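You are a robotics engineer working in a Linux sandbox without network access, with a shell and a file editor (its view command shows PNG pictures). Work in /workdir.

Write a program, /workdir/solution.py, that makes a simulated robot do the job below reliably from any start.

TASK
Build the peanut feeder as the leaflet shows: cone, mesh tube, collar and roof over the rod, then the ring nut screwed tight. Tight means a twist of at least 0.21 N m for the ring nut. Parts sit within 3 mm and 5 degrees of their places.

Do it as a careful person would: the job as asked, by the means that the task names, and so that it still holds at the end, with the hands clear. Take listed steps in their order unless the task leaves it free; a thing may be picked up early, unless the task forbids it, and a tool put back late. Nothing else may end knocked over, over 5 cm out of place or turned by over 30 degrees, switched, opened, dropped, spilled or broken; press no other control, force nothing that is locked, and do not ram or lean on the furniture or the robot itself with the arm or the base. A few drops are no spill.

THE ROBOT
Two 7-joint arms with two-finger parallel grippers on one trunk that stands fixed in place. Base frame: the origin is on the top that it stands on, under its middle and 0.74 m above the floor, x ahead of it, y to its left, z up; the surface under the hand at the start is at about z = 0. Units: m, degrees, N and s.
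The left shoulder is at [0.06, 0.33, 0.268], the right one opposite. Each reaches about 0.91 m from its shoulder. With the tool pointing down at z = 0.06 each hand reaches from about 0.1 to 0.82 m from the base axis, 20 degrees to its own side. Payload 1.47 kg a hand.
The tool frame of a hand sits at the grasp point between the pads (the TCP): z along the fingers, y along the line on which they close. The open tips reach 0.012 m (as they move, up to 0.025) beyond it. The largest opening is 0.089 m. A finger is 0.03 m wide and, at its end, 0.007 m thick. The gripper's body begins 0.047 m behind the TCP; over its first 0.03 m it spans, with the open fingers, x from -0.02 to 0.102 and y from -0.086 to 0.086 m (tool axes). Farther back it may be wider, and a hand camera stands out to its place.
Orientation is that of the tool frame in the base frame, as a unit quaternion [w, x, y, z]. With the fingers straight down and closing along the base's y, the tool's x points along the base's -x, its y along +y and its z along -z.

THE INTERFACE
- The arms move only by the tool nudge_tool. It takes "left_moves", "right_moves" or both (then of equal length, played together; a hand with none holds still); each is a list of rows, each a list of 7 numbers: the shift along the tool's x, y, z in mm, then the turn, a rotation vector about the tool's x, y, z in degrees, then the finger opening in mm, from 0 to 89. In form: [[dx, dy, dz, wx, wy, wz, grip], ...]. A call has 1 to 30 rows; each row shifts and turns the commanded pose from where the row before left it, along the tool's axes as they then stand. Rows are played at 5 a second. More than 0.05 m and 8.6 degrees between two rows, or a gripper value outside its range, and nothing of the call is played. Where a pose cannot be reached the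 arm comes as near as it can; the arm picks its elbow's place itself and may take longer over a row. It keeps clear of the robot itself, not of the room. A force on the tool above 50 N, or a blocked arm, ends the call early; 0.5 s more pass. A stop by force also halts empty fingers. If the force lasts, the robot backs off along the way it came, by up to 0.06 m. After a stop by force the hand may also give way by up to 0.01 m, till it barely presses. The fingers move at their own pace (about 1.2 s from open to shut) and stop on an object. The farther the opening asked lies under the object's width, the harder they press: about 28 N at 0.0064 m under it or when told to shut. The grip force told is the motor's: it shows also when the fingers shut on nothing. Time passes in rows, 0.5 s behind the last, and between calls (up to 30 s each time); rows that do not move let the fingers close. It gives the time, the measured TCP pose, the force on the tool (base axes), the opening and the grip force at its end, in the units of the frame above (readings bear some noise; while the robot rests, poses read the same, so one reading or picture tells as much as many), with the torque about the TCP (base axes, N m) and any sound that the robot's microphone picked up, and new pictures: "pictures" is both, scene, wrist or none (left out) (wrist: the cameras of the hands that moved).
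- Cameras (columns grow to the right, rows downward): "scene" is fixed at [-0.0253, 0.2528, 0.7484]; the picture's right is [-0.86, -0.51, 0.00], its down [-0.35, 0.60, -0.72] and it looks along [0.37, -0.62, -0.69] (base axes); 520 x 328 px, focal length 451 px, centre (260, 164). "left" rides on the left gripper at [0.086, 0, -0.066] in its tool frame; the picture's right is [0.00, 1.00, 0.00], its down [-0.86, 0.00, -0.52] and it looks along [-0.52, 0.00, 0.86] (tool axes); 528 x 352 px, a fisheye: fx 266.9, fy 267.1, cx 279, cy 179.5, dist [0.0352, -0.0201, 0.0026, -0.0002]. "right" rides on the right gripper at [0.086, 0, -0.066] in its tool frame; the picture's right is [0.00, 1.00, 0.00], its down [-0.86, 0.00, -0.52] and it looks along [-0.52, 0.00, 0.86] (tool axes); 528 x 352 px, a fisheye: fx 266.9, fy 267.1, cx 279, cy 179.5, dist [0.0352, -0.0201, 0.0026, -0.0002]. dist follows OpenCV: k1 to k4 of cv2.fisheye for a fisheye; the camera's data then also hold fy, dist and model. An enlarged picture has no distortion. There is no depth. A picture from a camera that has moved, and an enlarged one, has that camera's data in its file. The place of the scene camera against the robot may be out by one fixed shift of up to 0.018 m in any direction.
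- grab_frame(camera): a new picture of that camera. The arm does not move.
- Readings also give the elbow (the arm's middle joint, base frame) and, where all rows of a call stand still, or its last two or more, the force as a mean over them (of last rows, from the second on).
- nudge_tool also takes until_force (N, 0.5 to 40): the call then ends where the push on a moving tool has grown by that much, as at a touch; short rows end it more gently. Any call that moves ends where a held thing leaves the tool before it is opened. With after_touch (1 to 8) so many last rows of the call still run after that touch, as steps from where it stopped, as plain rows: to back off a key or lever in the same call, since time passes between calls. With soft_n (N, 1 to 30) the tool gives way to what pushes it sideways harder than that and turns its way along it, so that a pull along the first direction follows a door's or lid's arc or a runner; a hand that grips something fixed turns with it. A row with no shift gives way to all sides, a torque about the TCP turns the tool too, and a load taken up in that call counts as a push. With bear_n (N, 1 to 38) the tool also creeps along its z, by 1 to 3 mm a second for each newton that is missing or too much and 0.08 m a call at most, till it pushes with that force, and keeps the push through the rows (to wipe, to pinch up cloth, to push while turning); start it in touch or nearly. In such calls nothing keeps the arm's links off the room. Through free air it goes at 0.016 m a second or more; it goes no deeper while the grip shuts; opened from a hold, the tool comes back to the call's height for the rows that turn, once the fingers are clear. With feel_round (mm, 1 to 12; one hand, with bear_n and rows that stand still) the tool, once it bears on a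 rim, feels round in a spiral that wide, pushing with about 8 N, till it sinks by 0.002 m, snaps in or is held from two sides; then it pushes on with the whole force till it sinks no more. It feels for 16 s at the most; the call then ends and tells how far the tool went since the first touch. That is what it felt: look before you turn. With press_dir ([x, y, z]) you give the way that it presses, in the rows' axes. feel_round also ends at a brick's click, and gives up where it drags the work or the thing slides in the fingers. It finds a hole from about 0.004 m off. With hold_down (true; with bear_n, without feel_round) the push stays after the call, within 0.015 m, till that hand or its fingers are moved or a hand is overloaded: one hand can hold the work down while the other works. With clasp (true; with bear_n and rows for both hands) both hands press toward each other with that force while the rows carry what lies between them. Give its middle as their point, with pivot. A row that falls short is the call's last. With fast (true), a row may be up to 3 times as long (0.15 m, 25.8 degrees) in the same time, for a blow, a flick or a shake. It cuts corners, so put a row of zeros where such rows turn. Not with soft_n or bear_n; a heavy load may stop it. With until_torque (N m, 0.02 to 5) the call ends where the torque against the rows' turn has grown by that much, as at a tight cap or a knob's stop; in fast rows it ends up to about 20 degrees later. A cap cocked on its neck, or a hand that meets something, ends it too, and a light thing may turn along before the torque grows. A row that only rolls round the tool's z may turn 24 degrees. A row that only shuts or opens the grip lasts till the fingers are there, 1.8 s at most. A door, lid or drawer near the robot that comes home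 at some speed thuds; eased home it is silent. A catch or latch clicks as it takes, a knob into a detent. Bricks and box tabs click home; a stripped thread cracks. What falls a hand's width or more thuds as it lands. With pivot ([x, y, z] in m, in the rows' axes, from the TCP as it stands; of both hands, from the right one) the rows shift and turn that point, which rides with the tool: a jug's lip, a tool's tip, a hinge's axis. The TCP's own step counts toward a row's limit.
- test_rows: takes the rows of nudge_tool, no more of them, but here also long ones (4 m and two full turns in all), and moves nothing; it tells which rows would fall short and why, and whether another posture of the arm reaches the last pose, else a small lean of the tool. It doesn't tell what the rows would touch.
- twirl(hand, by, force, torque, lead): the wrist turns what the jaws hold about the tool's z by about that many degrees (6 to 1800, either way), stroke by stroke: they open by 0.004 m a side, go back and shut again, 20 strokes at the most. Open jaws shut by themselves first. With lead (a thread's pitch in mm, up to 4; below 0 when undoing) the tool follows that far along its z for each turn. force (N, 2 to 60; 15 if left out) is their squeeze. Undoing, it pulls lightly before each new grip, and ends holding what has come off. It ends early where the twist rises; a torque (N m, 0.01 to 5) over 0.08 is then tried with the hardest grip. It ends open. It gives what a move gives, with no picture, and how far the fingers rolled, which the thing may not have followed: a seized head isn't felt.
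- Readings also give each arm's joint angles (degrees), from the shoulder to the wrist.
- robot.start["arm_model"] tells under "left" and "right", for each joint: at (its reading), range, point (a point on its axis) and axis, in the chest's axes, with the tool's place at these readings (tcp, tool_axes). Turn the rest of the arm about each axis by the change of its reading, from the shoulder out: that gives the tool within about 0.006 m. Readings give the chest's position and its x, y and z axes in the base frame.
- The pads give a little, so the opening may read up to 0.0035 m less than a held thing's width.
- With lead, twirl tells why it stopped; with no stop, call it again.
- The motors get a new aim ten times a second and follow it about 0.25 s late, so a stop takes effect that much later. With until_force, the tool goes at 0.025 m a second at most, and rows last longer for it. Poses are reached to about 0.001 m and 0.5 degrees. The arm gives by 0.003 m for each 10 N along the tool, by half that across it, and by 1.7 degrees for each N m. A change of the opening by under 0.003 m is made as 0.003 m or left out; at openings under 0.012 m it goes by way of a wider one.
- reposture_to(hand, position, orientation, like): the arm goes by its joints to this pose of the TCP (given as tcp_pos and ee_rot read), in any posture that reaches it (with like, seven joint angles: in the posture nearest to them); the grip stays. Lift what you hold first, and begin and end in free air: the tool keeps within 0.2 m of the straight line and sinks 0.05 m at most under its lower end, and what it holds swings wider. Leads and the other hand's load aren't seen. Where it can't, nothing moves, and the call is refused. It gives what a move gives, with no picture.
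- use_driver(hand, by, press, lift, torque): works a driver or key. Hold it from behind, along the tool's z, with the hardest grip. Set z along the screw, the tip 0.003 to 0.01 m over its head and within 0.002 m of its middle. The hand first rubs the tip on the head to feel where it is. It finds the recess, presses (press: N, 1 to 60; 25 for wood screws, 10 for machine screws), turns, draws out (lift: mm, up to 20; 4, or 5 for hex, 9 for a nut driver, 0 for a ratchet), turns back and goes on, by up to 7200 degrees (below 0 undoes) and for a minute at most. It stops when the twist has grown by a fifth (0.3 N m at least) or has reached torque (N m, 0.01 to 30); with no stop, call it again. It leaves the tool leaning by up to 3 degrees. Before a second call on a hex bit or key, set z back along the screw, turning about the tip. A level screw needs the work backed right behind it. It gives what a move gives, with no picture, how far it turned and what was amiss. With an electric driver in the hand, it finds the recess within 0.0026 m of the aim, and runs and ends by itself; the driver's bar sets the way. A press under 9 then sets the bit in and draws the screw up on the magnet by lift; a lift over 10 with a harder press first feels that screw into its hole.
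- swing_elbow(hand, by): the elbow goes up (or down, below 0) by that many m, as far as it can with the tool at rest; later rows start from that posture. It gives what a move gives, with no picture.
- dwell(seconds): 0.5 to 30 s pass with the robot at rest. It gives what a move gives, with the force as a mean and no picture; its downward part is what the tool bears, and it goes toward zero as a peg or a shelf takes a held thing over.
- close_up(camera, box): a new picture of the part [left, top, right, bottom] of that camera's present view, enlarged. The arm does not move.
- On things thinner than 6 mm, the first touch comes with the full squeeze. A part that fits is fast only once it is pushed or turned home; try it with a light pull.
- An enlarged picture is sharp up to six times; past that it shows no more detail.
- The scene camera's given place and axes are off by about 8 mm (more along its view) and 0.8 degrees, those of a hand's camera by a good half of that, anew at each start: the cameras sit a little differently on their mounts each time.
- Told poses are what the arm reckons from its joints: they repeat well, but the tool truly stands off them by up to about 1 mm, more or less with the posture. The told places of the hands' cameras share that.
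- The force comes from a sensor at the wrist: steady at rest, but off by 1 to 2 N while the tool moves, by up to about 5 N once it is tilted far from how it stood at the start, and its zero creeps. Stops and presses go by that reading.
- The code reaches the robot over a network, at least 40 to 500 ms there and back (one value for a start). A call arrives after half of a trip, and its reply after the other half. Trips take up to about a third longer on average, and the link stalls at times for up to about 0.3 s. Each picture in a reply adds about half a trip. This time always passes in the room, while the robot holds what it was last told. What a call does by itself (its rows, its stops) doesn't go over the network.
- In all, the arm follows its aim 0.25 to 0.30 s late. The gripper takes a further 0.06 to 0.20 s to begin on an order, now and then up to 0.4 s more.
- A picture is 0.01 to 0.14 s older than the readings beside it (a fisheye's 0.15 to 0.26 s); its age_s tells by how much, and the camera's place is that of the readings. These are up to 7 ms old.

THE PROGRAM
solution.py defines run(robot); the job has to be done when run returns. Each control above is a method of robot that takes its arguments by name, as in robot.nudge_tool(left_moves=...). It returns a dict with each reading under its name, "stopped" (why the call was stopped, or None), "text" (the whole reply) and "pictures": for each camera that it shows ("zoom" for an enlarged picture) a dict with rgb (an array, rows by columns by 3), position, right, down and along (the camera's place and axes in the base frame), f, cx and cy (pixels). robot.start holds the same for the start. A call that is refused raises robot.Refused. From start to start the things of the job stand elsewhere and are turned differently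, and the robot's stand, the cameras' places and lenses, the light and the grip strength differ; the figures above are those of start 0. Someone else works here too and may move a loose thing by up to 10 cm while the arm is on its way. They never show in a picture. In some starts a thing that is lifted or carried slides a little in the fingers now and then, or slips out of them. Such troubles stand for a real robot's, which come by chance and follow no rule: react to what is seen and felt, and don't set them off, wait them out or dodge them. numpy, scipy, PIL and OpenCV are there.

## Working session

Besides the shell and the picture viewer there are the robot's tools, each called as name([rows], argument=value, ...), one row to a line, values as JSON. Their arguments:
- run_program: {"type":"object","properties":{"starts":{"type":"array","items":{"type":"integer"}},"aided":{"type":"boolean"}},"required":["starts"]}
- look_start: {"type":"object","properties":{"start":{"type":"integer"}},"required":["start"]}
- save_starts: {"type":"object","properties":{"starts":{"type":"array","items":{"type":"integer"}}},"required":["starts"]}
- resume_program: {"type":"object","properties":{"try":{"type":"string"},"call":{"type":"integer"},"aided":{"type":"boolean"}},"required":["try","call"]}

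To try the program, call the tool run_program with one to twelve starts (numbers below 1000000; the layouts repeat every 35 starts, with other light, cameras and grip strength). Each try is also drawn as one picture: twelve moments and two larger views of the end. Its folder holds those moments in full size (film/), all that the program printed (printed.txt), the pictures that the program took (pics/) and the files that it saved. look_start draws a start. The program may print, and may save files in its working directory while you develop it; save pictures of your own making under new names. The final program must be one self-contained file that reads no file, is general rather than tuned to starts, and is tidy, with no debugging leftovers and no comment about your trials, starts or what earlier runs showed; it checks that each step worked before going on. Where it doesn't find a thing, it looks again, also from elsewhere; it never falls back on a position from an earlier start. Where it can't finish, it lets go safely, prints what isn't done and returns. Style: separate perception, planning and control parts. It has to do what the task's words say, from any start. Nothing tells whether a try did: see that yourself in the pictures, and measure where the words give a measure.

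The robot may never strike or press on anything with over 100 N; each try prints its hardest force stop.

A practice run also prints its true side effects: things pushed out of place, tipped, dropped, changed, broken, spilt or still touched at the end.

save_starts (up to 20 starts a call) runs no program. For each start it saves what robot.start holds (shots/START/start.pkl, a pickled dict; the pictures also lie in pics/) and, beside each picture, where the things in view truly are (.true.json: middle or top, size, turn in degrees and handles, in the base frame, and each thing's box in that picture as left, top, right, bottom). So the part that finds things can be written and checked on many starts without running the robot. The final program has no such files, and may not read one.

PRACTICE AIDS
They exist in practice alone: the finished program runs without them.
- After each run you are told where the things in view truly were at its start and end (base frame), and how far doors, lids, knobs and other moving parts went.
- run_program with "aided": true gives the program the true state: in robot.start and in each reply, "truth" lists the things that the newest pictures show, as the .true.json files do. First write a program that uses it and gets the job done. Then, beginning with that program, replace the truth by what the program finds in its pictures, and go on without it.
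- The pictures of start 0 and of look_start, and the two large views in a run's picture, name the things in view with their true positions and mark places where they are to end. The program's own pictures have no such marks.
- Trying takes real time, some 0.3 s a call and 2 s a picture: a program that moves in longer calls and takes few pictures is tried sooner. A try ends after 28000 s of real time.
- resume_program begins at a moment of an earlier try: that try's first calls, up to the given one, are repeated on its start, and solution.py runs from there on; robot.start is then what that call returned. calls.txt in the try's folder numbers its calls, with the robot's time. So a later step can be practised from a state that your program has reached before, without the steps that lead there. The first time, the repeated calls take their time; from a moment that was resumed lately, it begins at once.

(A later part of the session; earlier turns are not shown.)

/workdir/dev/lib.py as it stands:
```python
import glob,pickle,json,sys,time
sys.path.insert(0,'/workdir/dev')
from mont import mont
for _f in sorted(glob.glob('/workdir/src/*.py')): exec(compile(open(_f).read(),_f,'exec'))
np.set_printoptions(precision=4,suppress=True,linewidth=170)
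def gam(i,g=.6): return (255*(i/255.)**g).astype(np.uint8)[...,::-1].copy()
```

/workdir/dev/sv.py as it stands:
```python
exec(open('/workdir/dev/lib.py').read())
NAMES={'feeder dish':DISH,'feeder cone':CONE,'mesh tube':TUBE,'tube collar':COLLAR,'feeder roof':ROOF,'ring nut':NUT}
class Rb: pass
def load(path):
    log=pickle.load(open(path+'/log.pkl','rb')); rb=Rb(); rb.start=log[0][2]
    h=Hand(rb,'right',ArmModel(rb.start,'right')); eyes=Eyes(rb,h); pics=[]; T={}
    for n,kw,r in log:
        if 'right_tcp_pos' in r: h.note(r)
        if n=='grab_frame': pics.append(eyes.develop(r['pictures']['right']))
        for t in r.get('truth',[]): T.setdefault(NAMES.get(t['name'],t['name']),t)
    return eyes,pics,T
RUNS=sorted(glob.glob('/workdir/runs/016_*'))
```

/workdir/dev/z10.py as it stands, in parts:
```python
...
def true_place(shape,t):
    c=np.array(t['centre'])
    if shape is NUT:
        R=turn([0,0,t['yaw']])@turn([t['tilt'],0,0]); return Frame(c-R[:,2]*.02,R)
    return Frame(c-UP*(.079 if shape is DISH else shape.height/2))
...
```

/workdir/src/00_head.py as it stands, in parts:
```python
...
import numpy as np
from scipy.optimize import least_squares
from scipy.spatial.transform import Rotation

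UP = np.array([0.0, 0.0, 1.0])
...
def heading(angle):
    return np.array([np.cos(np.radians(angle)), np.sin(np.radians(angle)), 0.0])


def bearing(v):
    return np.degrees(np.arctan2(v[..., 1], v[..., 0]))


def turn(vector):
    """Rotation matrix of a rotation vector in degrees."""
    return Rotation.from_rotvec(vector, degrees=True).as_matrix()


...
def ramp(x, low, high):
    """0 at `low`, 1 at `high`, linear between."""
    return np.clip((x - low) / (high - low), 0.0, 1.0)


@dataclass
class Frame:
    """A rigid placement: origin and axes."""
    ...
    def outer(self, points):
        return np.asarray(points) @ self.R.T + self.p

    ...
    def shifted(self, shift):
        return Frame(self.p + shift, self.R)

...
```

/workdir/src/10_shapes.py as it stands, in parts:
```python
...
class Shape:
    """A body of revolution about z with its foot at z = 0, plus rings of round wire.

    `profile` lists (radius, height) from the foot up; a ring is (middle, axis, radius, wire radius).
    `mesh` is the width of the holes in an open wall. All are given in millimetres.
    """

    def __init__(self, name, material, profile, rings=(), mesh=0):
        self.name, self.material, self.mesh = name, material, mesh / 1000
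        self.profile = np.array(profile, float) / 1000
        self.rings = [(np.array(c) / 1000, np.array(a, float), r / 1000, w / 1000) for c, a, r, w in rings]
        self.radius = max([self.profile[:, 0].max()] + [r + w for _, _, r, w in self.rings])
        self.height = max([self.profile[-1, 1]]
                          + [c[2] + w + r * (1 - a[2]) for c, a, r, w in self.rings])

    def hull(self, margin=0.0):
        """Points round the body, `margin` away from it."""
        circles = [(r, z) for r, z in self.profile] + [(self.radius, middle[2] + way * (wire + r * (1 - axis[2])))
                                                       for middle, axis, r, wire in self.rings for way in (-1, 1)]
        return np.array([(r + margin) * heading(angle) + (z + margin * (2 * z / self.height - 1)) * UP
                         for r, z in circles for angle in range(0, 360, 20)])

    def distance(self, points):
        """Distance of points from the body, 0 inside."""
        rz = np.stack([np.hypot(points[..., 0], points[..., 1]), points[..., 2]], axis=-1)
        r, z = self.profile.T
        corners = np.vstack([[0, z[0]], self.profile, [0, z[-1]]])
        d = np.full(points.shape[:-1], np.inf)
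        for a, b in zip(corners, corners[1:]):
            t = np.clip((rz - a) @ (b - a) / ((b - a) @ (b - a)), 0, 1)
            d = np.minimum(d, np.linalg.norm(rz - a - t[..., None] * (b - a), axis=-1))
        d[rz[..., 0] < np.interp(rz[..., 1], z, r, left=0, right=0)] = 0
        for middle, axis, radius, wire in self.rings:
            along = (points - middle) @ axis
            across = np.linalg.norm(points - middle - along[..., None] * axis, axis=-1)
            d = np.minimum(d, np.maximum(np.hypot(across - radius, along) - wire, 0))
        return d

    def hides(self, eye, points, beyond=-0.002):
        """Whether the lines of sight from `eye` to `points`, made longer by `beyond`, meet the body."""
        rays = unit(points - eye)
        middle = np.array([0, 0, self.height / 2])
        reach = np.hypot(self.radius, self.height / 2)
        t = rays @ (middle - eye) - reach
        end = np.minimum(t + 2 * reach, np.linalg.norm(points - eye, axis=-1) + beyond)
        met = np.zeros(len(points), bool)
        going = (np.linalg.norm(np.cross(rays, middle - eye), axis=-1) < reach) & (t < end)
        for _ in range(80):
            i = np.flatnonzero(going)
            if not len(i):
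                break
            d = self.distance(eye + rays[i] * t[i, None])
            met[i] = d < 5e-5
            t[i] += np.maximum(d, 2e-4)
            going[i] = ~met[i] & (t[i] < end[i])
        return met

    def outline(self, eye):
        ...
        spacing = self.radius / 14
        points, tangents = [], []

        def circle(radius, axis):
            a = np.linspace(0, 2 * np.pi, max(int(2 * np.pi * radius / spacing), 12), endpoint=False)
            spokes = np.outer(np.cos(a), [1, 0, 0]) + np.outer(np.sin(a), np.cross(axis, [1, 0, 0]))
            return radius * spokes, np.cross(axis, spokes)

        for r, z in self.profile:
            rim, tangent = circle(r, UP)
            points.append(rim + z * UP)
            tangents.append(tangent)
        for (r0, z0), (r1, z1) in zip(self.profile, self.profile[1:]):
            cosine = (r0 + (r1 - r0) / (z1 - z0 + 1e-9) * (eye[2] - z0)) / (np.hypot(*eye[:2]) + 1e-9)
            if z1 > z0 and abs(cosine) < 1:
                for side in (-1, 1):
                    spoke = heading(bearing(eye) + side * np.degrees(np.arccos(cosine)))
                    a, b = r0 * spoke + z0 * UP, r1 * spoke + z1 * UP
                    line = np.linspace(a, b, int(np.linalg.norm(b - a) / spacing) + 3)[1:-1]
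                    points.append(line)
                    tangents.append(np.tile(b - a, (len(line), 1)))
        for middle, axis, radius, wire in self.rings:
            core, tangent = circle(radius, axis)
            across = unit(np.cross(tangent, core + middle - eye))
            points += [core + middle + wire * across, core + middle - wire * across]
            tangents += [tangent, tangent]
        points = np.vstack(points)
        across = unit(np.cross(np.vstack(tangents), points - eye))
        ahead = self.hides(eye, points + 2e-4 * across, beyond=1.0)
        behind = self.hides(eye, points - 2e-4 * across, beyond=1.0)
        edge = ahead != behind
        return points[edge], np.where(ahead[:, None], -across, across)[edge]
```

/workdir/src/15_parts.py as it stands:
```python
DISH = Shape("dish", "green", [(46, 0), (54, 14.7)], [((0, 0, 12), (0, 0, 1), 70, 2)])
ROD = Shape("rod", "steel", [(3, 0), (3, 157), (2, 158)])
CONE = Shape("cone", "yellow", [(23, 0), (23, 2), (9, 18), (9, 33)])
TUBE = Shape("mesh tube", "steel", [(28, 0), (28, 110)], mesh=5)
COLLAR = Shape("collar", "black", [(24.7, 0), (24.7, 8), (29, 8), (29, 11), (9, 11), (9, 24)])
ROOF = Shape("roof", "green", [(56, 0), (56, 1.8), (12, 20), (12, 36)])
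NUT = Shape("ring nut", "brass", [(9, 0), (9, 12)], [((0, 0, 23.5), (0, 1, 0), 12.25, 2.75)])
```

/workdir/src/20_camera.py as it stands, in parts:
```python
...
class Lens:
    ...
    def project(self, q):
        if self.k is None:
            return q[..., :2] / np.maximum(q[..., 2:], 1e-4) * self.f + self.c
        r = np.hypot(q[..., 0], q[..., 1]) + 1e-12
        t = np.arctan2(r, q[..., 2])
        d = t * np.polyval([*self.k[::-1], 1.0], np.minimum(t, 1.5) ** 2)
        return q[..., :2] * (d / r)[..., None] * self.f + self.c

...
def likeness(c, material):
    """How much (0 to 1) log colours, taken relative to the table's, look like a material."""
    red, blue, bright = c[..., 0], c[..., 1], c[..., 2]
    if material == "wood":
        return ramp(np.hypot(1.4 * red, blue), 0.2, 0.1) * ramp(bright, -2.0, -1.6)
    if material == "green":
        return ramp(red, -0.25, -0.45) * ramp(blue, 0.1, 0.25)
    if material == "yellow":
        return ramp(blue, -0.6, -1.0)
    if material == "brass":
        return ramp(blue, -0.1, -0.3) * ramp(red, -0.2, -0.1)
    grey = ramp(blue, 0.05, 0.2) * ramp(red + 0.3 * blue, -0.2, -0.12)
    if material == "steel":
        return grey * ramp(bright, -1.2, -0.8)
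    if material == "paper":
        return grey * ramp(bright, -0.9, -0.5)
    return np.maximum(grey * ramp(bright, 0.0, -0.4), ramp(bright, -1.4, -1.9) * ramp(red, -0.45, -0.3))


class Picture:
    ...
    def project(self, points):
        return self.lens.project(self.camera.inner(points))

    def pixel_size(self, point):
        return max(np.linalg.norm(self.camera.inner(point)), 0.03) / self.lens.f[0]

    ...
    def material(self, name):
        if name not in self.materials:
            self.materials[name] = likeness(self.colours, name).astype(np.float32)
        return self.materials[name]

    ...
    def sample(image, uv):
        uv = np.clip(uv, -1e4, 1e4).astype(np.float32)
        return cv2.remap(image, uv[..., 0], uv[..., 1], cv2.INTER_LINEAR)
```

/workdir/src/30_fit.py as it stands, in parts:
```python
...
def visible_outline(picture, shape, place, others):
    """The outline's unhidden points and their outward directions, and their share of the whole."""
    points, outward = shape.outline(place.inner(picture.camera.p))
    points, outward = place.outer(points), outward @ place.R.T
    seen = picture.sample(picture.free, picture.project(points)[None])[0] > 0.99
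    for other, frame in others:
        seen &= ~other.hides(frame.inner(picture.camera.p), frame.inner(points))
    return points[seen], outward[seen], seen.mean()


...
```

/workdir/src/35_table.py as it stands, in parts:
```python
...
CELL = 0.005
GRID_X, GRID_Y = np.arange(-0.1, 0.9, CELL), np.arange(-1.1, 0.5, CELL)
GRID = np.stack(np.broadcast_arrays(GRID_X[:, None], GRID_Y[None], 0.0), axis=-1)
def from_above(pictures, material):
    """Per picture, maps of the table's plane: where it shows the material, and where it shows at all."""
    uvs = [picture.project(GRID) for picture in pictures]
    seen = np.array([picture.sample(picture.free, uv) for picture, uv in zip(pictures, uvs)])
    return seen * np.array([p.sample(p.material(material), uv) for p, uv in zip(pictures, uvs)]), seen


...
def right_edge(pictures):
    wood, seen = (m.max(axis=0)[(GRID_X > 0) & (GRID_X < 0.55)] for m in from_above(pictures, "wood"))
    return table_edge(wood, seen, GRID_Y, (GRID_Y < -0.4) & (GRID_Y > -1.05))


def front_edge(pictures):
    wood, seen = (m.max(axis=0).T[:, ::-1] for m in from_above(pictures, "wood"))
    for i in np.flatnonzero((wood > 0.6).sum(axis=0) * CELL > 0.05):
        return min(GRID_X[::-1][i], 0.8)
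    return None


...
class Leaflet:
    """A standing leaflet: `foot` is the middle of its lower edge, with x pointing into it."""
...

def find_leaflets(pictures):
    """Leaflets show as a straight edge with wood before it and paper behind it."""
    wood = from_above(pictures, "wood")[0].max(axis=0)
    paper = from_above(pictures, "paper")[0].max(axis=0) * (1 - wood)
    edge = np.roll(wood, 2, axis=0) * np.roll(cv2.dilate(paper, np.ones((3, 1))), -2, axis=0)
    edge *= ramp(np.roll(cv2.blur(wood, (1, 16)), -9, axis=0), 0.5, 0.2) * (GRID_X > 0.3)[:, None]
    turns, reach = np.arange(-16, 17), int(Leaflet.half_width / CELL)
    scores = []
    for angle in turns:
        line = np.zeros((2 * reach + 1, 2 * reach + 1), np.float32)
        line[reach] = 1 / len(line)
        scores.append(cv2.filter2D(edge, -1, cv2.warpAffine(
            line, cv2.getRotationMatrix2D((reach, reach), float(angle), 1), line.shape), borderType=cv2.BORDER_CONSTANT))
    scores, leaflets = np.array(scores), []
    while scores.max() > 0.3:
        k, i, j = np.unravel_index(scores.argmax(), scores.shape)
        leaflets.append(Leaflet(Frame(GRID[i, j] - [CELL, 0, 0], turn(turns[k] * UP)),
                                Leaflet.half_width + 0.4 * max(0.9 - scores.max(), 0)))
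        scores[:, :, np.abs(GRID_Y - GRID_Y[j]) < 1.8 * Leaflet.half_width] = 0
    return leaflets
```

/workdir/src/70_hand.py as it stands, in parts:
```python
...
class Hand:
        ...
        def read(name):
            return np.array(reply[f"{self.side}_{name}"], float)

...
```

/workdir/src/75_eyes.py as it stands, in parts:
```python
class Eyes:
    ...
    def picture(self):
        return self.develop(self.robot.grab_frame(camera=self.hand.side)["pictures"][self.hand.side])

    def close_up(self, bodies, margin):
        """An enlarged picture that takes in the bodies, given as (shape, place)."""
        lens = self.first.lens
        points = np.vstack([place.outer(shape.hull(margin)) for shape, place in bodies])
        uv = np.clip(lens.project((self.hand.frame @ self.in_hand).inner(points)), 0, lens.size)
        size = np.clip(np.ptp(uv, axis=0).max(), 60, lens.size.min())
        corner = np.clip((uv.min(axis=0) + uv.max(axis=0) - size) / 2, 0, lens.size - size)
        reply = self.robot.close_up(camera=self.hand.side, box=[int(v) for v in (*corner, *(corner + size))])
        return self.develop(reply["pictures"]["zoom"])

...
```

```bash
cd /workdir && python3 - <<'EOF'
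p='src/10_shapes.py'; s=open(p).read()
s=s.replace('''    `mesh` is the width of the holes in an open wall. All are given in millimetres.
    """

    def __init__(self, name, material, profile, rings=(), mesh=0):
        self.name, self.material, self.mesh = name, material, mesh / 1000
''','''    `mesh` is the width of the holes in an open wall. All these are given in millimetres.
    `rests` lists the tilts at which the body can lie on a table, the usual one first.
    """

    def __init__(self, name, material, profile, rings=(), mesh=0, rests=(0,)):
        self.name, self.material, self.mesh, self.rests = name, material, mesh / 1000, rests
''')
old=s[s.index("    def hull(self"):s.index("    def distance(self")]
new='''        self.middle = self.height / 2 * UP
        self.reach = np.hypot(self.radius, self.height / 2)

    def skin(self, margin=0.0, count=24):
        """Points on the body's rims and wires, moved outward by `margin`."""
        points = [circle(r + margin, UP, count) + (z + margin * (2 * z / self.height - 1)) * UP for r, z in self.profile]
        for middle, axis, radius, wire in self.rings:
            thick = max(wire + margin, 0)
            points += [circle(radius + thick * out, axis, count) + middle + thick * along * axis
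                       for out, along in ((1, 0), (0, 1), (0, -1))]
        return np.vstack(points)

    def lying(self, tilt, yaw):
        """The body's place when it rests on the table with its middle above the origin."""
        R = turn(yaw * UP) @ turn([tilt, 0, 0])
        return Frame(-(R @ self.middle) * [1, 1, 0] - (self.skin() @ R[2]).min() * UP, R)

'''
s=s.replace("\n"+old,new)
s=s.replace('''        middle = np.array([0, 0, self.height / 2])
        reach = np.hypot(self.radius, self.height / 2)
        t = rays @ (middle - eye) - reach
        end = np.minimum(t + 2 * reach, np.linalg.norm(points - eye, axis=-1) + beyond)
''','''        t = rays @ (self.middle - eye) - self.reach
        end = np.minimum(t + 2 * self.reach, np.linalg.norm(points - eye, axis=-1) + beyond)
''').replace("np.cross(rays, middle - eye), axis=-1) < reach)","np.cross(rays, self.middle - eye), axis=-1) < self.reach)")
old=s[s.index("        def circle(radius, axis):"):s.index("        for (r0, z0), (r1, z1)")]
s=s.replace("\n"+old,'''        for r, z in self.profile:
            rim = circle(r, UP, int(2 * np.pi * r / spacing))
            points.append(rim + z * UP)
            tangents.append(np.cross(UP, rim))
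''')
s=s.replace('''            core, tangent = circle(radius, axis)
''','''            core = circle(radius, axis, int(2 * np.pi * radius / spacing))
            tangent = np.cross(axis, core)
''')
s=s.rstrip()+"\n\n\n"
open(p,'w').write(s)
p='src/00_head.py'; s=open(p).read()
s=s.replace("from scipy.optimize import least_squares\n","")
s=s.replace('''@dataclass
class Frame:''','''def circle(radius, axis, count):
    """Points round the origin, about an axis that is square to x."""
    a = np.linspace(0, 2 * np.pi, count, endpoint=False)
    return radius * (np.outer(np.cos(a), [1, 0, 0]) + np.outer(np.sin(a), np.cross(axis, [1, 0, 0])))


@dataclass
class Frame:''')
open(p,'w').write(s)
p='src/15_parts.py'; s=open(p).read()
s=s.replace("12.25, 2.75)])","12.25, 2.75)], rests=(104,))"); open(p,'w').write(s)
p='src/75_eyes.py'; s=open(p).read()
s=s.replace("shape.hull(","shape.skin("); open(p,'w').write(s)
EOF
cat > src/40_search.py <<'EOF'


# ----------------------------------------------------------------------------------------------
# Perception: spotting parts on the table
# ----------------------------------------------------------------------------------------------

def share_of(picture, material, points):
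    """For each row of points, the share that shows the material; it drops where few are in view."""
    uv = picture.project(points)
    seen = picture.sample(picture.free, uv)
    shown = (seen * picture.sample(picture.material(material), uv)).sum(axis=1)
    return shown / np.maximum(seen.sum(axis=1), 0.7 * seen.shape[1])


def spot(picture, shape, spots, tilts):
    """Places for a part above the `spots` that have its colour inside and wood round it, best first."""
    directions = circle(1.0, UP, 24) + np.resize([0.02, -0.02], 24)[:, None] * UP
    found = []
    for tilt in tilts:
        core = shape.lying(tilt, 0).outer(shape.skin(-0.003, 12))
        skin = shape.lying(tilt, 0).outer(shape.skin())
        halo = skin[np.argmax(directions @ skin.T, axis=1)] + 0.006 * directions
        likely = spots[share_of(picture, shape.material, spots[:, None] + core[::5]) > 0.1]
        for yaw in range(0, 360, 15) if tilt % 180 or shape is NUT else [0]:
            if len(likely):
                inside = share_of(picture, shape.material, likely[:, None] + core @ turn(yaw * UP).T)
                around = share_of(picture, "wood", likely[:, None] + halo @ turn(yaw * UP).T)
                found.append(np.column_stack([inside * around, likely, np.tile([tilt, yaw], (len(likely), 1))]))
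    found = np.vstack(found + [np.zeros((0, 6))])
    while len(found):
        score, *middle, tilt, yaw = found[np.argmax(found[:, 0])]
        yield score, shape.lying(tilt, yaw).shifted(middle)
        found = found[np.linalg.norm(found[:, 1:4] - middle, axis=1) > shape.reach]
EOF
cat > dev/t_spot.py <<'EOF'
__name__='x'; exec(open('/workdir/dev/z10.py').read())
G=GRID[(GRID_X>-.02)&(GRID_X<.62)][:,(GRID_Y<.25)].reshape(-1,3)
t0=time.time()
for run in RUNS:
    eyes,pics,T=load(run); o=run[-2:]
    for s in (DISH,CONE,TUBE,COLLAR,ROOF,NUT):
        c=np.array(T[s]['centre'][:2]); o+=' | '+s.name[:4]
        for p in pics:
            r=list(itertools.islice(spot(p,s,G,s.rests[:1]),4)); d=[np.linalg.norm(f.outer(s.middle)[:2]-c) for _,f in r]
            good=[(k,sc) for k,((sc,f),dd) in enumerate(zip(r,d)) if dd<.025]; bad=[sc for (sc,f),dd in zip(r,d) if dd>=.025]
            o+=' %2s/%-2s'%(int(good[0][1]*99) if good else '-', int(bad[0]*99) if bad and bad[0]>.1 else '')
    print(o)
print(time.time()-t0)
EOF
python3 dev/t_spot.py
```

```text
Traceback (most recent call last):
  File "/workdir/dev/t_spot.py", line 9, in <module>
    r=list(itertools.islice(spot(p,s,G,s.rests[:1]),4)); d=[np.linalg.norm(f.outer(s.middle)[:2]-c) for _,f in r]
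  File "/workdir/src/40_search.py", line 23, in spot
    likely = spots[share_of(picture, shape.material, spots[:, None] + core[::5]) > 0.1]
                   ~~~~~~~~^^^^^^^^^^^^^^^^^^^^^^^^^^^^^^^^^^^^^^^^^^^^^^^^^^^^^
  File "/workdir/src/40_search.py", line 10, in share_of
    seen = picture.sample(picture.free, uv)
  File "/workdir/src/20_camera.py", line 95, in sample
    return cv2.remap(image, uv[..., 0], uv[..., 1], cv2.INTER_LINEAR)
           ~~~~~~~~~^^^^^^^^^^^^^^^^^^^^^^^^^^^^^^^^^^^^^^^^^^^^^^^^^
cv2.error: OpenCV(4.12.0) /io/opencv/modules/imgproc/src/imgwarp.cpp:1713: error: (-215:Assertion failed) dst.cols < SHRT_MAX && dst.rows < SHRT_MAX && src.cols < SHRT_MAX && src.rows < SHRT_MAX in function 'remap'
```

```bash
cd /workdir && python3 - <<'EOF'
p='src/20_camera.py'; s=open(p).read()
old=s[s.index("        uv = np.clip(uv, -1e4, 1e4).astype(np.float32)\n        return cv2.remap"):]
s=s.replace(old,'''        count = uv.size // 2
        block = np.resize(np.clip(uv, -1e4, 1e4).astype(np.float32), (count // 256 + 1, 256, 2))
        values = cv2.remap(image, block, None, cv2.INTER_LINEAR)
        return values.reshape(-1, *image.shape[2:])[:count].reshape(uv.shape[:-1] + image.shape[2:])
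''')
open(p,'w').write(s)
p='src/30_fit.py'; s=open(p).read()
s=s.replace("picture.project(points)[None])[0] > 0.99","picture.project(points)) > 0.99"); open(p,'w').write(s)
EOF
python3 dev/t_spot.py
```

```text
t1 | dish 26/34 27/33 34/19 | cone  -/    -/   50/9  | mesh  -/35  -/35  -/41 | coll 53/20 80/20  -/34 | roof 68/52 70/50  -/46 | ring  -/11 84/26 76/65
12 | dish 26/34 31/39 34/34 | cone  -/    -/   57/28 | mesh  -/40  -/35 58/38 | coll 91/27 33/19 74/42 | roof 68/57 76/57 59/62 | ring 87/26 83/26 80/67
14 | dish 31/35 29/34  -/27 | cone  -/   45/   50/   | mesh 56/45 63/64 50/38 | coll 77/23 45/23 84/40 | roof  -/61 72/59 56/24 | ring 11/31 83/72 94/69
19 | dish  -/32 34/39 14/24 | cone 47/   40/   67/18 | mesh 60/69 67/35 68/38 | coll 96/27 93/30  -/35 | roof 74/44 76/63  -/54 | ring 78/69 85/70 60/66
22 | dish  -/40  -/32 37/30 | cone 10/36  4/19 47/21 | mesh 32/30 56/57 68/37 | coll 33/33 97/27 66/45 | roof 82/29 71/49 62/48 | ring 91/63 85/52 61/72
25 | dish 29/35 24/16 34/21 | cone  -/   47/11 54/17 | mesh  -/54 45/56  -/38 | coll 61/23 93/25 92/39 | roof 74/63  -/44  -/69 | ring 47/13 90/70  -/70
27 | dish 30/19 29/21  -/   | cone  -/   46/    -/   | mesh  -/54 57/52 57/38 | coll 63/23 91/25  -/35 | roof  -/56  -/53  -/11 | ring 97/38 88/67  -/25
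29 | dish  -/33  -/32 26/26 | cone  -/    -/   43/   | mesh  -/62 58/44 47/51 | coll 49/18 76/31 93/40 | roof 71/51 71/29 59/52 | ring 89/19 92/33 84/68
34 | dish 18/31 32/23 16/23 | cone 53/17 55/10 48/   | mesh  -/29 37/35  -/37 | coll 89/24 80/26  -/36 | roof 69/36  -/67  -/52 | ring 94/79 91/89  -/71
t6 | dish 26/29  -/35 29/21 | cone  -/   45/   54/18 | mesh  -/62  -/35  -/40 | coll 96/29  -/18  -/38 | roof 65/53 69/27  -/49 | ring 88/31 84/77 58/73
t7 | dish 27/28  -/32 28/19 | cone  -/    -/   42/   | mesh  -/67 68/35  -/38 | coll 98/25  -/56  -/36 | roof 64/54 75/36  -/55 | ring 86/25 75/17  -/74
t8 | dish 31/33 33/37  -/21 | cone  -/    -/   51/   | mesh  -/57 65/38 66/39 | coll 90/26  -/24  -/37 | roof 77/66 76/70  -/50 | ring 90/19 91/41  -/84
13.153664827346802
```

```bash
cd /workdir && cat > dev/t2.py <<'EOF'
__name__='x'; exec(open('/workdir/dev/z10.py').read())
rows=[]
for s in (DISH,CONE,TUBE):
  for kind in (0,1,2):
    row=[]
    for run in RUNS:
        eyes,pics,T=load(run); c=true_place(s,T[s]).outer(s.middle)
        p=max(pics,key=lambda p:p.sample(p.free,p.project(c+s.skin()-s.middle)).mean()-np.linalg.norm(p.camera.p-c)*.1); u=p.project(c); r=int(1.25*s.reach/p.pixel_size(c))
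        im=gam(p.rgb,.9) if kind==0 else np.dstack([(255*p.material(s.material if kind==1 else 'wood')).astype(np.uint8)]*3)
        row.append(cv2.resize(cv2.getRectSubPix(im,(2*r,2*r),tuple(u)),(110,110),interpolation=cv2.INTER_NEAREST))
    rows.append(np.hstack(row))
cv2.imwrite('dev/a.png',np.vstack(rows))
EOF
rm -f dev/a.png; python3 dev/t2.py
```

```text
(no output)
```

View /workdir/dev/a.png

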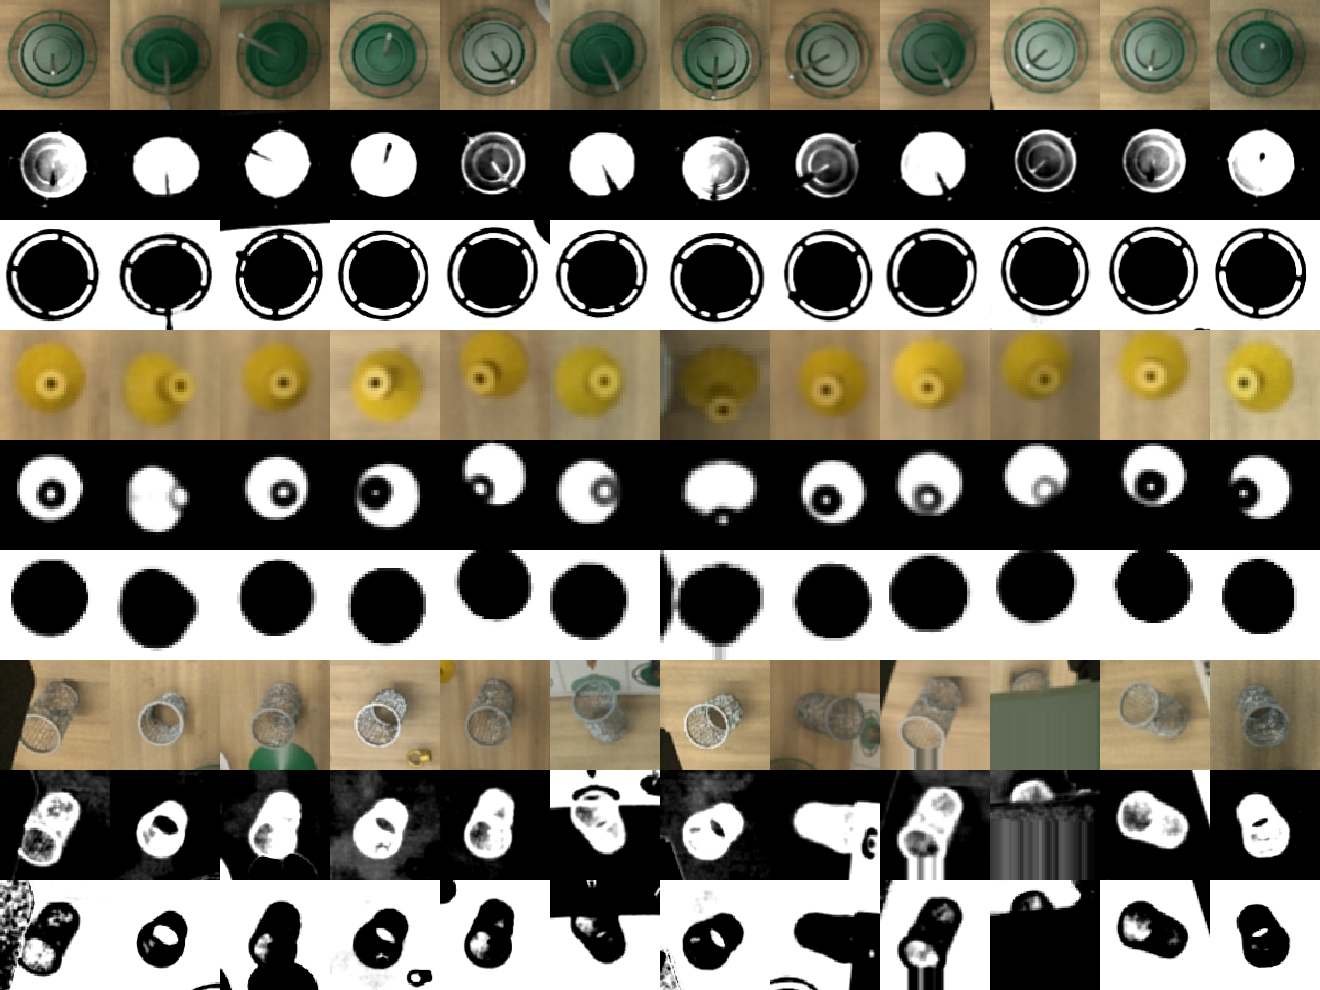

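```bash
cd /workdir && cat > dev/t3.py <<'EOF'
__name__='x'; exec(open('/workdir/dev/z10.py').read())
for run in RUNS:
    eyes,pics,T=load(run); o=run[-2:]+' wood %s'%eyes.wood.round(2)
    p=pics[0]; w=right_edge(pics); o+=' wall %s'%np.median(p.sample(p.colours,p.project(np.array([[x,w-.005,z] for x in np.arange(.1,.4,.02) for z in (.03,.06,.1)]))),0).round(2)
    f=true_place(DISH,T[DISH]); p=max(pics,key=lambda p:p.sample(p.free,p.project(f.outer(DISH.skin()))).mean())
    c=np.array([p.sample(p.colours,p.project(f.outer(circle(r,UP,36)+.012*UP))) for r in np.arange(.06,.082,.001)]); k=c[...,0].argmin(0)
    o+=' ring %s'%np.median(c[k,np.arange(36)],0).round(2)+' bowl %s'%np.median(p.sample(p.colours,p.project(f.outer(circle(.04,UP,36)+.004*UP))),0).round(2)
    print(o)
EOF
python3 dev/t3.py
```

```text
t1 wood [ 0.19 -0.47  4.54] wall [-0.26  0.11 -0.12] ring [-0.25  0.12 -0.18] bowl [-0.38  0.36 -0.12]
12 wood [ 0.16 -0.42  4.72] wall [-0.26  0.11 -0.23] ring [-0.19  0.09 -0.15] bowl [-0.44  0.35 -0.2 ]
14 wood [ 0.18 -0.44  4.68] wall [-0.26  0.11 -0.22] ring [-0.24  0.06 -0.63] bowl [-1.09  0.42 -1.17]
19 wood [ 0.15 -0.39  4.69] wall [-0.26  0.11 -0.21] ring [-0.23  0.07 -0.25] bowl [-0.71  0.37 -0.49]
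22 wood [ 0.17 -0.44  4.6 ] wall [-0.26  0.11 -0.31] ring [-0.22  0.1  -0.31] bowl [-0.29  0.37  0.02]
25 wood [ 0.11 -0.35  4.73] wall [-0.25  0.11 -0.29] ring [-0.2   0.06 -0.53] bowl [-0.98  0.43 -1.12]
27 wood [ 0.15 -0.45  4.63] wall [-0.25  0.11 -0.04] ring [-0.25  0.11 -0.42] bowl [-0.49  0.36 -0.33]
29 wood [ 0.19 -0.48  4.47] wall [-0.26  0.1  -0.2 ] ring [-0.18  0.09 -0.16] bowl [-0.29  0.37  0.11]
34 wood [ 0.16 -0.41  4.84] wall [-0.26  0.1  -0.23] ring [-0.2   0.1  -0.36] bowl [-0.29  0.37 -0.07]
t6 wood [ 0.15 -0.4   4.65] wall [-0.25  0.1  -0.17] ring [-0.19  0.11 -0.02] bowl [-0.57  0.35 -0.54]
t7 wood [ 0.14 -0.42  4.72] wall [-0.25  0.12 -0.18] ring [-0.17  0.1  -0.1 ] bowl [-0.64  0.34 -0.71]
t8 wood [ 0.1  -0.36  4.66] wall [-0.26  0.11 -0.27] ring [-0.23  0.1  -0.4 ] bowl [-0.65  0.37 -0.56]
```

```bash
cd /workdir && python3 - <<'EOF'
p='src/20_camera.py'; s=open(p).read()
s=s.replace("return ramp(red, -0.25, -0.45) * ramp(blue, 0.1, 0.25)","return ramp(red + 0.3 * blue, -0.1, -0.22) * ramp(blue, 0.1, 0.25)")
s=s.replace("return ramp(blue, -0.6, -1.0)","return ramp(blue, -0.3, -0.8)")
open(p,'w').write(s)
EOF
cat > src/40_search.py <<'EOF'


# ----------------------------------------------------------------------------------------------
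# Perception: spotting parts on the table
# ----------------------------------------------------------------------------------------------

def shares(picture, points, materials):
    """For each row of points: the share that is in view, and the shares of those that show each material."""
    uv = picture.project(points)
    seen = picture.sample(picture.free, uv)
    return [seen.mean(axis=1)] + [(seen * picture.sample(picture.material(name), uv)).sum(axis=1) / (seen.sum(axis=1) + 1e-6)
                                  for name in materials]


def spot(picture, shape, spots, tilts):
    """Scored places for a part above the `spots`, best first: it has its colour, and wood round it."""
    directions = circle(1.0, UP, 24) + np.resize([0.02, -0.02], 24)[:, None] * UP
    found = []
    for tilt in tilts:
        core = shape.lying(tilt, 0).outer(shape.skin(-0.003, 12))
        skin = shape.lying(tilt, 0).outer(shape.skin())
        halo = skin[np.argmax(directions @ skin.T, axis=1)] + 0.007 * directions
        likely = spots[shares(picture, spots[:, None] + core[::5], [shape.material])[1] > 0.1]
        for yaw in range(0, 360, 15) if tilt % 180 or shape is NUT else [0]:
            R = turn(yaw * UP)
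            seen, wood, own = shares(picture, likely[:, None] + core @ R.T, ["wood", shape.material])
            seen_round, wood_round = shares(picture, likely[:, None] + halo @ R.T, ["wood"])
            score = (1 - wood) * ramp(own, 0.05, 0.25 if shape is DISH else 0.7) * wood_round
            score *= ramp(np.minimum(seen, seen_round), 0.2, 0.75)
            found.append(np.column_stack([score, likely, np.tile([tilt, yaw], (len(likely), 1))]))
    found = np.vstack(found)
    while len(found):
        score, *middle, tilt, yaw = found[np.argmax(found[:, 0])]
        yield score, shape.lying(tilt, yaw).shifted(middle)
        found = found[np.linalg.norm(found[:, 1:4] - middle, axis=1) > shape.reach]
EOF
python3 dev/t_spot.py
```

```text
t1 | dish 96/45 94/46 97/30 | cone  -/    5/   98/12 | mesh 18/27  -/35  -/38 | coll 46/   79/16  -/40 | roof 95/83 98/86  -/71 | ring  -/   98/24 79/73
12 | dish 96/45 97/51 98/49 | cone  -/    -/10 91/28 | mesh  -/35  -/34 60/37 | coll 92/18 16/19 66/48 | roof 98/86 98/78 87/84 | ring 96/30 96/16 98/71
14 | dish 91/43 83/41  -/46 | cone  -/   77/13 98/20 | mesh 54/31 65/65 53/39 | coll 96/20 62/24 88/43 | roof 88/77 98/74 78/24 | ring 26/18 93/78 98/75
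19 | dish 33/40 91/49 34/26 | cone 86/29 86/   98/28 | mesh 61/69 68/35 69/39 | coll 98/14 91/19  -/40 | roof 98/40 98/82  -/53 | ring 90/73 98/78 71/71
22 | dish 94/52 29/40 93/47 | cone  1/31  0/19 98/24 | mesh 30/30 62/56 72/38 | coll 16/36 98/26 76/52 | roof 98/79 98/42 87/63 | ring 98/62 97/59 68/78
25 | dish 57/41 98/31 95/28 | cone  -/   92/   98/9  | mesh  -/50 48/54  -/39 | coll 92/11 98/33 91/41 | roof 98/63  -/92  -/95 | ring 47/   98/75  -/77
27 | dish 98/29 67/30  -/11 | cone  -/19 78/17  -/   | mesh  -/52 60/48 54/38 | coll 91/13 98/18  -/41 | roof  -/80  -/60  -/14 | ring 98/33 96/74  -/18
29 | dish 27/43 95/41 77/44 | cone  -/13  -/10 98/10 | mesh  -/62 58/39 51/42 | coll 73/19 94/27 95/43 | roof 98/50 98/92 83/58 | ring 98/17 98/19 96/75
34 | dish 98/39 97/30 59/32 | cone 78/12 61/   98/10 | mesh  -/16  -/34  -/38 | coll 92/10 88/28  -/39 | roof 97/87  -/87  -/58 | ring 98/90 98/95  -/76
t6 | dish 84/39 96/47 85/29 | cone  -/   80/13 98/10 | mesh  -/63  -/35  -/42 | coll 98/27  -/16  -/41 | roof 91/72 88/67  -/72 | ring 98/23 97/83 68/78
t7 | dish 76/39 78/41 77/27 | cone  -/13  -/   88/   | mesh  -/68 69/35  -/39 | coll 98/12 45/26  -/39 | roof 85/77 88/88  -/76 | ring 96/14 92/18  -/84
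t8 | dish 74/42 98/49 46/29 | cone  -/18  -/20 85/   | mesh  -/55 62/40 68/40 | coll 98/13  -/23  -/49 | roof 98/69 98/98  -/58 | ring 97/   98/32  -/87
15.892003297805786
```

```bash
cd /workdir && cat > src/15_parts.py <<'EOF'
class Part(Shape):
    """A shape that goes over the rod.

    Its foot ends at the height `seat`. The fingers take it `hold` above its foot, where it is
    `width` wide, best with the hand leaning by `lean`.
    """

    def __init__(self, *shape, seat, hold, width, lean, **more):
        super().__init__(*shape, **more)
        self.seat, self.hold, self.width, self.lean = seat / 1000, hold / 1000, width / 1000, lean


DISH = Shape("dish", "green", [(46, 0), (54, 14.7)], [((0, 0, 12), (0, 0, 1), 70, 2)])
ROD = Shape("rod", "steel", [(3, 0), (3, 157), (2, 158)])
CONE = Part("cone", "yellow", [(23, 0), (23, 2), (9, 18), (9, 33)],
            seat=4, hold=21.5, width=18, lean=35)
TUBE = Part("mesh tube", "steel", [(28, 0), (28, 110)], mesh=5,
            seat=4, hold=90, width=56, lean=20)
COLLAR = Part("collar", "black", [(24.7, 0), (24.7, 8), (29, 8), (29, 11), (9, 11), (9, 24)],
              seat=106, hold=14.5, width=18, lean=10)
ROOF = Part("roof", "green", [(56, 0), (56, 1.8), (12, 20), (12, 36)],
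            seat=114, hold=23, width=24, lean=5)
NUT = Part("ring nut", "brass", [(9, 0), (9, 12)], [((0, 0, 23.5), (0, 1, 0), 12.25, 2.75)], rests=(104,),
           seat=154, hold=23.5, width=30, lean=15)
PARTS = (CONE, TUBE, COLLAR, ROOF, NUT)

THREAD_PITCH = 0.001
THREAD_LENGTH = 0.004
EOF
python3 - <<'EOF'
p='/workdir/src/35_table.py'; s=open(p).read()
old=s[s.index("def front_edge"):s.index("@dataclass\nclass Leaflet")]
s=s.replace(old,'''def bare_table(pictures):
    """The map of the largest patch of wood."""
    wood = (from_above(pictures, "wood")[0].max(axis=0) > 0.6).astype(np.uint8)
    _, patches, sizes, _ = cv2.connectedComponentsWithStats(cv2.morphologyEx(wood, cv2.MORPH_OPEN, np.ones((3, 3))))
    return patches == 1 + np.argmax(sizes[1:, cv2.CC_STAT_AREA])


def front_edge(bare):
    return GRID_X[np.flatnonzero(bare.sum(axis=1) * CELL > 0.04)[-1]]


''')
old=s[s.index("def find_leaflets"):]
s=s.replace(old,'''def find_leaflets(pictures, front):
    """Leaflets show as a straight edge with wood before it and paper behind it."""
    wood, seen = (m.max(axis=0) for m in from_above(pictures, "wood"))
    paper = from_above(pictures, "paper")[0].max(axis=0) * (1 - wood)
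    edge = np.roll(wood, 2, axis=0) * np.roll(cv2.dilate(paper, np.ones((3, 1))), -2, axis=0)
    edge *= ramp(np.roll(cv2.blur(wood, (1, 16)), -9, axis=0), 0.5, 0.2)
    edge *= ((GRID_X > 0.3) & (GRID_X < front - 0.04))[:, None]
    turns, reach = np.arange(-16, 17), int(Leaflet.half_width / CELL)
    line = np.zeros((2 * reach + 1, 2 * reach + 1), np.float32)
    line[reach] = 1 / len(line)
    scores, leaflets = [], []
    for angle in turns:
        turned = cv2.warpAffine(line, cv2.getRotationMatrix2D((reach, reach), float(angle), 1), line.shape)
        shown, crossed = (cv2.filter2D(m, -1, turned, borderType=cv2.BORDER_CONSTANT)
                          for m in (edge, np.roll(wood, -4, axis=0)))
        scores.append((shown > 0.2) * (shown - crossed))
    scores = np.array(scores)
    while scores.max() > 0.15:
        k, i, j = np.unravel_index(scores.argmax(), scores.shape)
        leaflets.append(Leaflet(Frame(GRID[i, j] - [CELL, 0, 0], turn(turns[k] * UP))))
        scores[:, :, np.abs(GRID_Y - GRID_Y[j]) < 1.8 * Leaflet.half_width] = 0
    return leaflets
''').replace('wood, seen = (m.max(axis=0) for m in from_above(pictures, "wood"))\n    paper','wood = from_above(pictures, "wood")[0].max(axis=0)\n    paper')
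open(p,'w').write(s)
EOF
cat > dev/t_map.py <<'EOF'
exec(open('/workdir/dev/sv.py').read())
for run in RUNS:
    eyes,pics,T=load(run); fr=front_edge(bare_table(pics)); L=find_leaflets(pics,fr)
    print(run[-2:],round(right_edge(pics),3),round(fr,3),[(l.foot.p[:2].round(3).tolist(),round(bearing(l.foot.R[:,0]))) for l in L],'|',[((np.array(t['centre'])-heading(t['yaw']+90)*.0965)[:2].round(3).tolist(),t['yaw']+90) for k,t in T.items() if isinstance(k,str) and 'leaf' in k])
EOF
python3 dev/t_map.py
```

```text
t1 -0.648 0.745 [([0.53, -0.2], -4), ([0.55, 0.37], 1)] | [([0.533, -0.199], -4.0), ([0.542, 0.35], 0.0)]
12 -0.548 0.745 [([0.455, -0.165], 2), ([0.53, 0.46], 4)] | [([0.468, -0.164], 3.0), ([0.542, 0.45], 0.0)]
14 -0.648 0.745 [([0.515, -0.225], -1), ([0.54, 0.36], 1)] | [([0.521, -0.226], 1.0), ([0.542, 0.35], 0.0)]
19 -0.648 0.745 [([0.53, -0.305], 4), ([0.535, 0.37], 2)] | [([0.536, -0.309], 4.0), ([0.542, 0.35], 0.0)]
22 -0.498 0.7 [([0.495, -0.05], 2)] | [([0.502, -0.05], 0.0), ([0.492, 0.5], 0.0)]
25 -0.643 0.74 [([0.545, -0.24], 0), ([0.54, 0.365], 0)] | [([0.549, -0.239], -1.0), ([0.542, 0.35], 0.0)]
27 -0.848 0.645 [([0.435, 0.175], 0), ([0.405, -0.405], 3)] | [([0.442, 0.15], 0.0), ([0.411, -0.405], 6.0)]
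29 -0.548 0.75 [([0.535, -0.145], 0), ([0.525, 0.46], 3)] | [([0.542, -0.142], -1.0), ([0.542, 0.45], 0.0)]
34 -0.648 0.695 [([0.465, -0.215], -2), ([0.49, 0.365], 0)] | [([0.472, -0.214], -4.0), ([0.492, 0.35], 0.0)]
t6 -0.598 0.69 [([0.485, -0.195], 2), ([0.49, 0.41], 0)] | [([0.489, -0.193], 1.0), ([0.492, 0.4], 0.0)]
t7 -0.748 0.645 [([0.42, -0.42], 1), ([0.44, 0.265], -2)] | [([0.442, 0.25], 0.0), ([0.424, -0.42], 0.0)]
t8 -0.748 0.755 [([0.51, -0.315], 3), ([0.535, 0.275], -1)] | [([0.513, -0.323], 2.0), ([0.542, 0.25], 0.0)]
```

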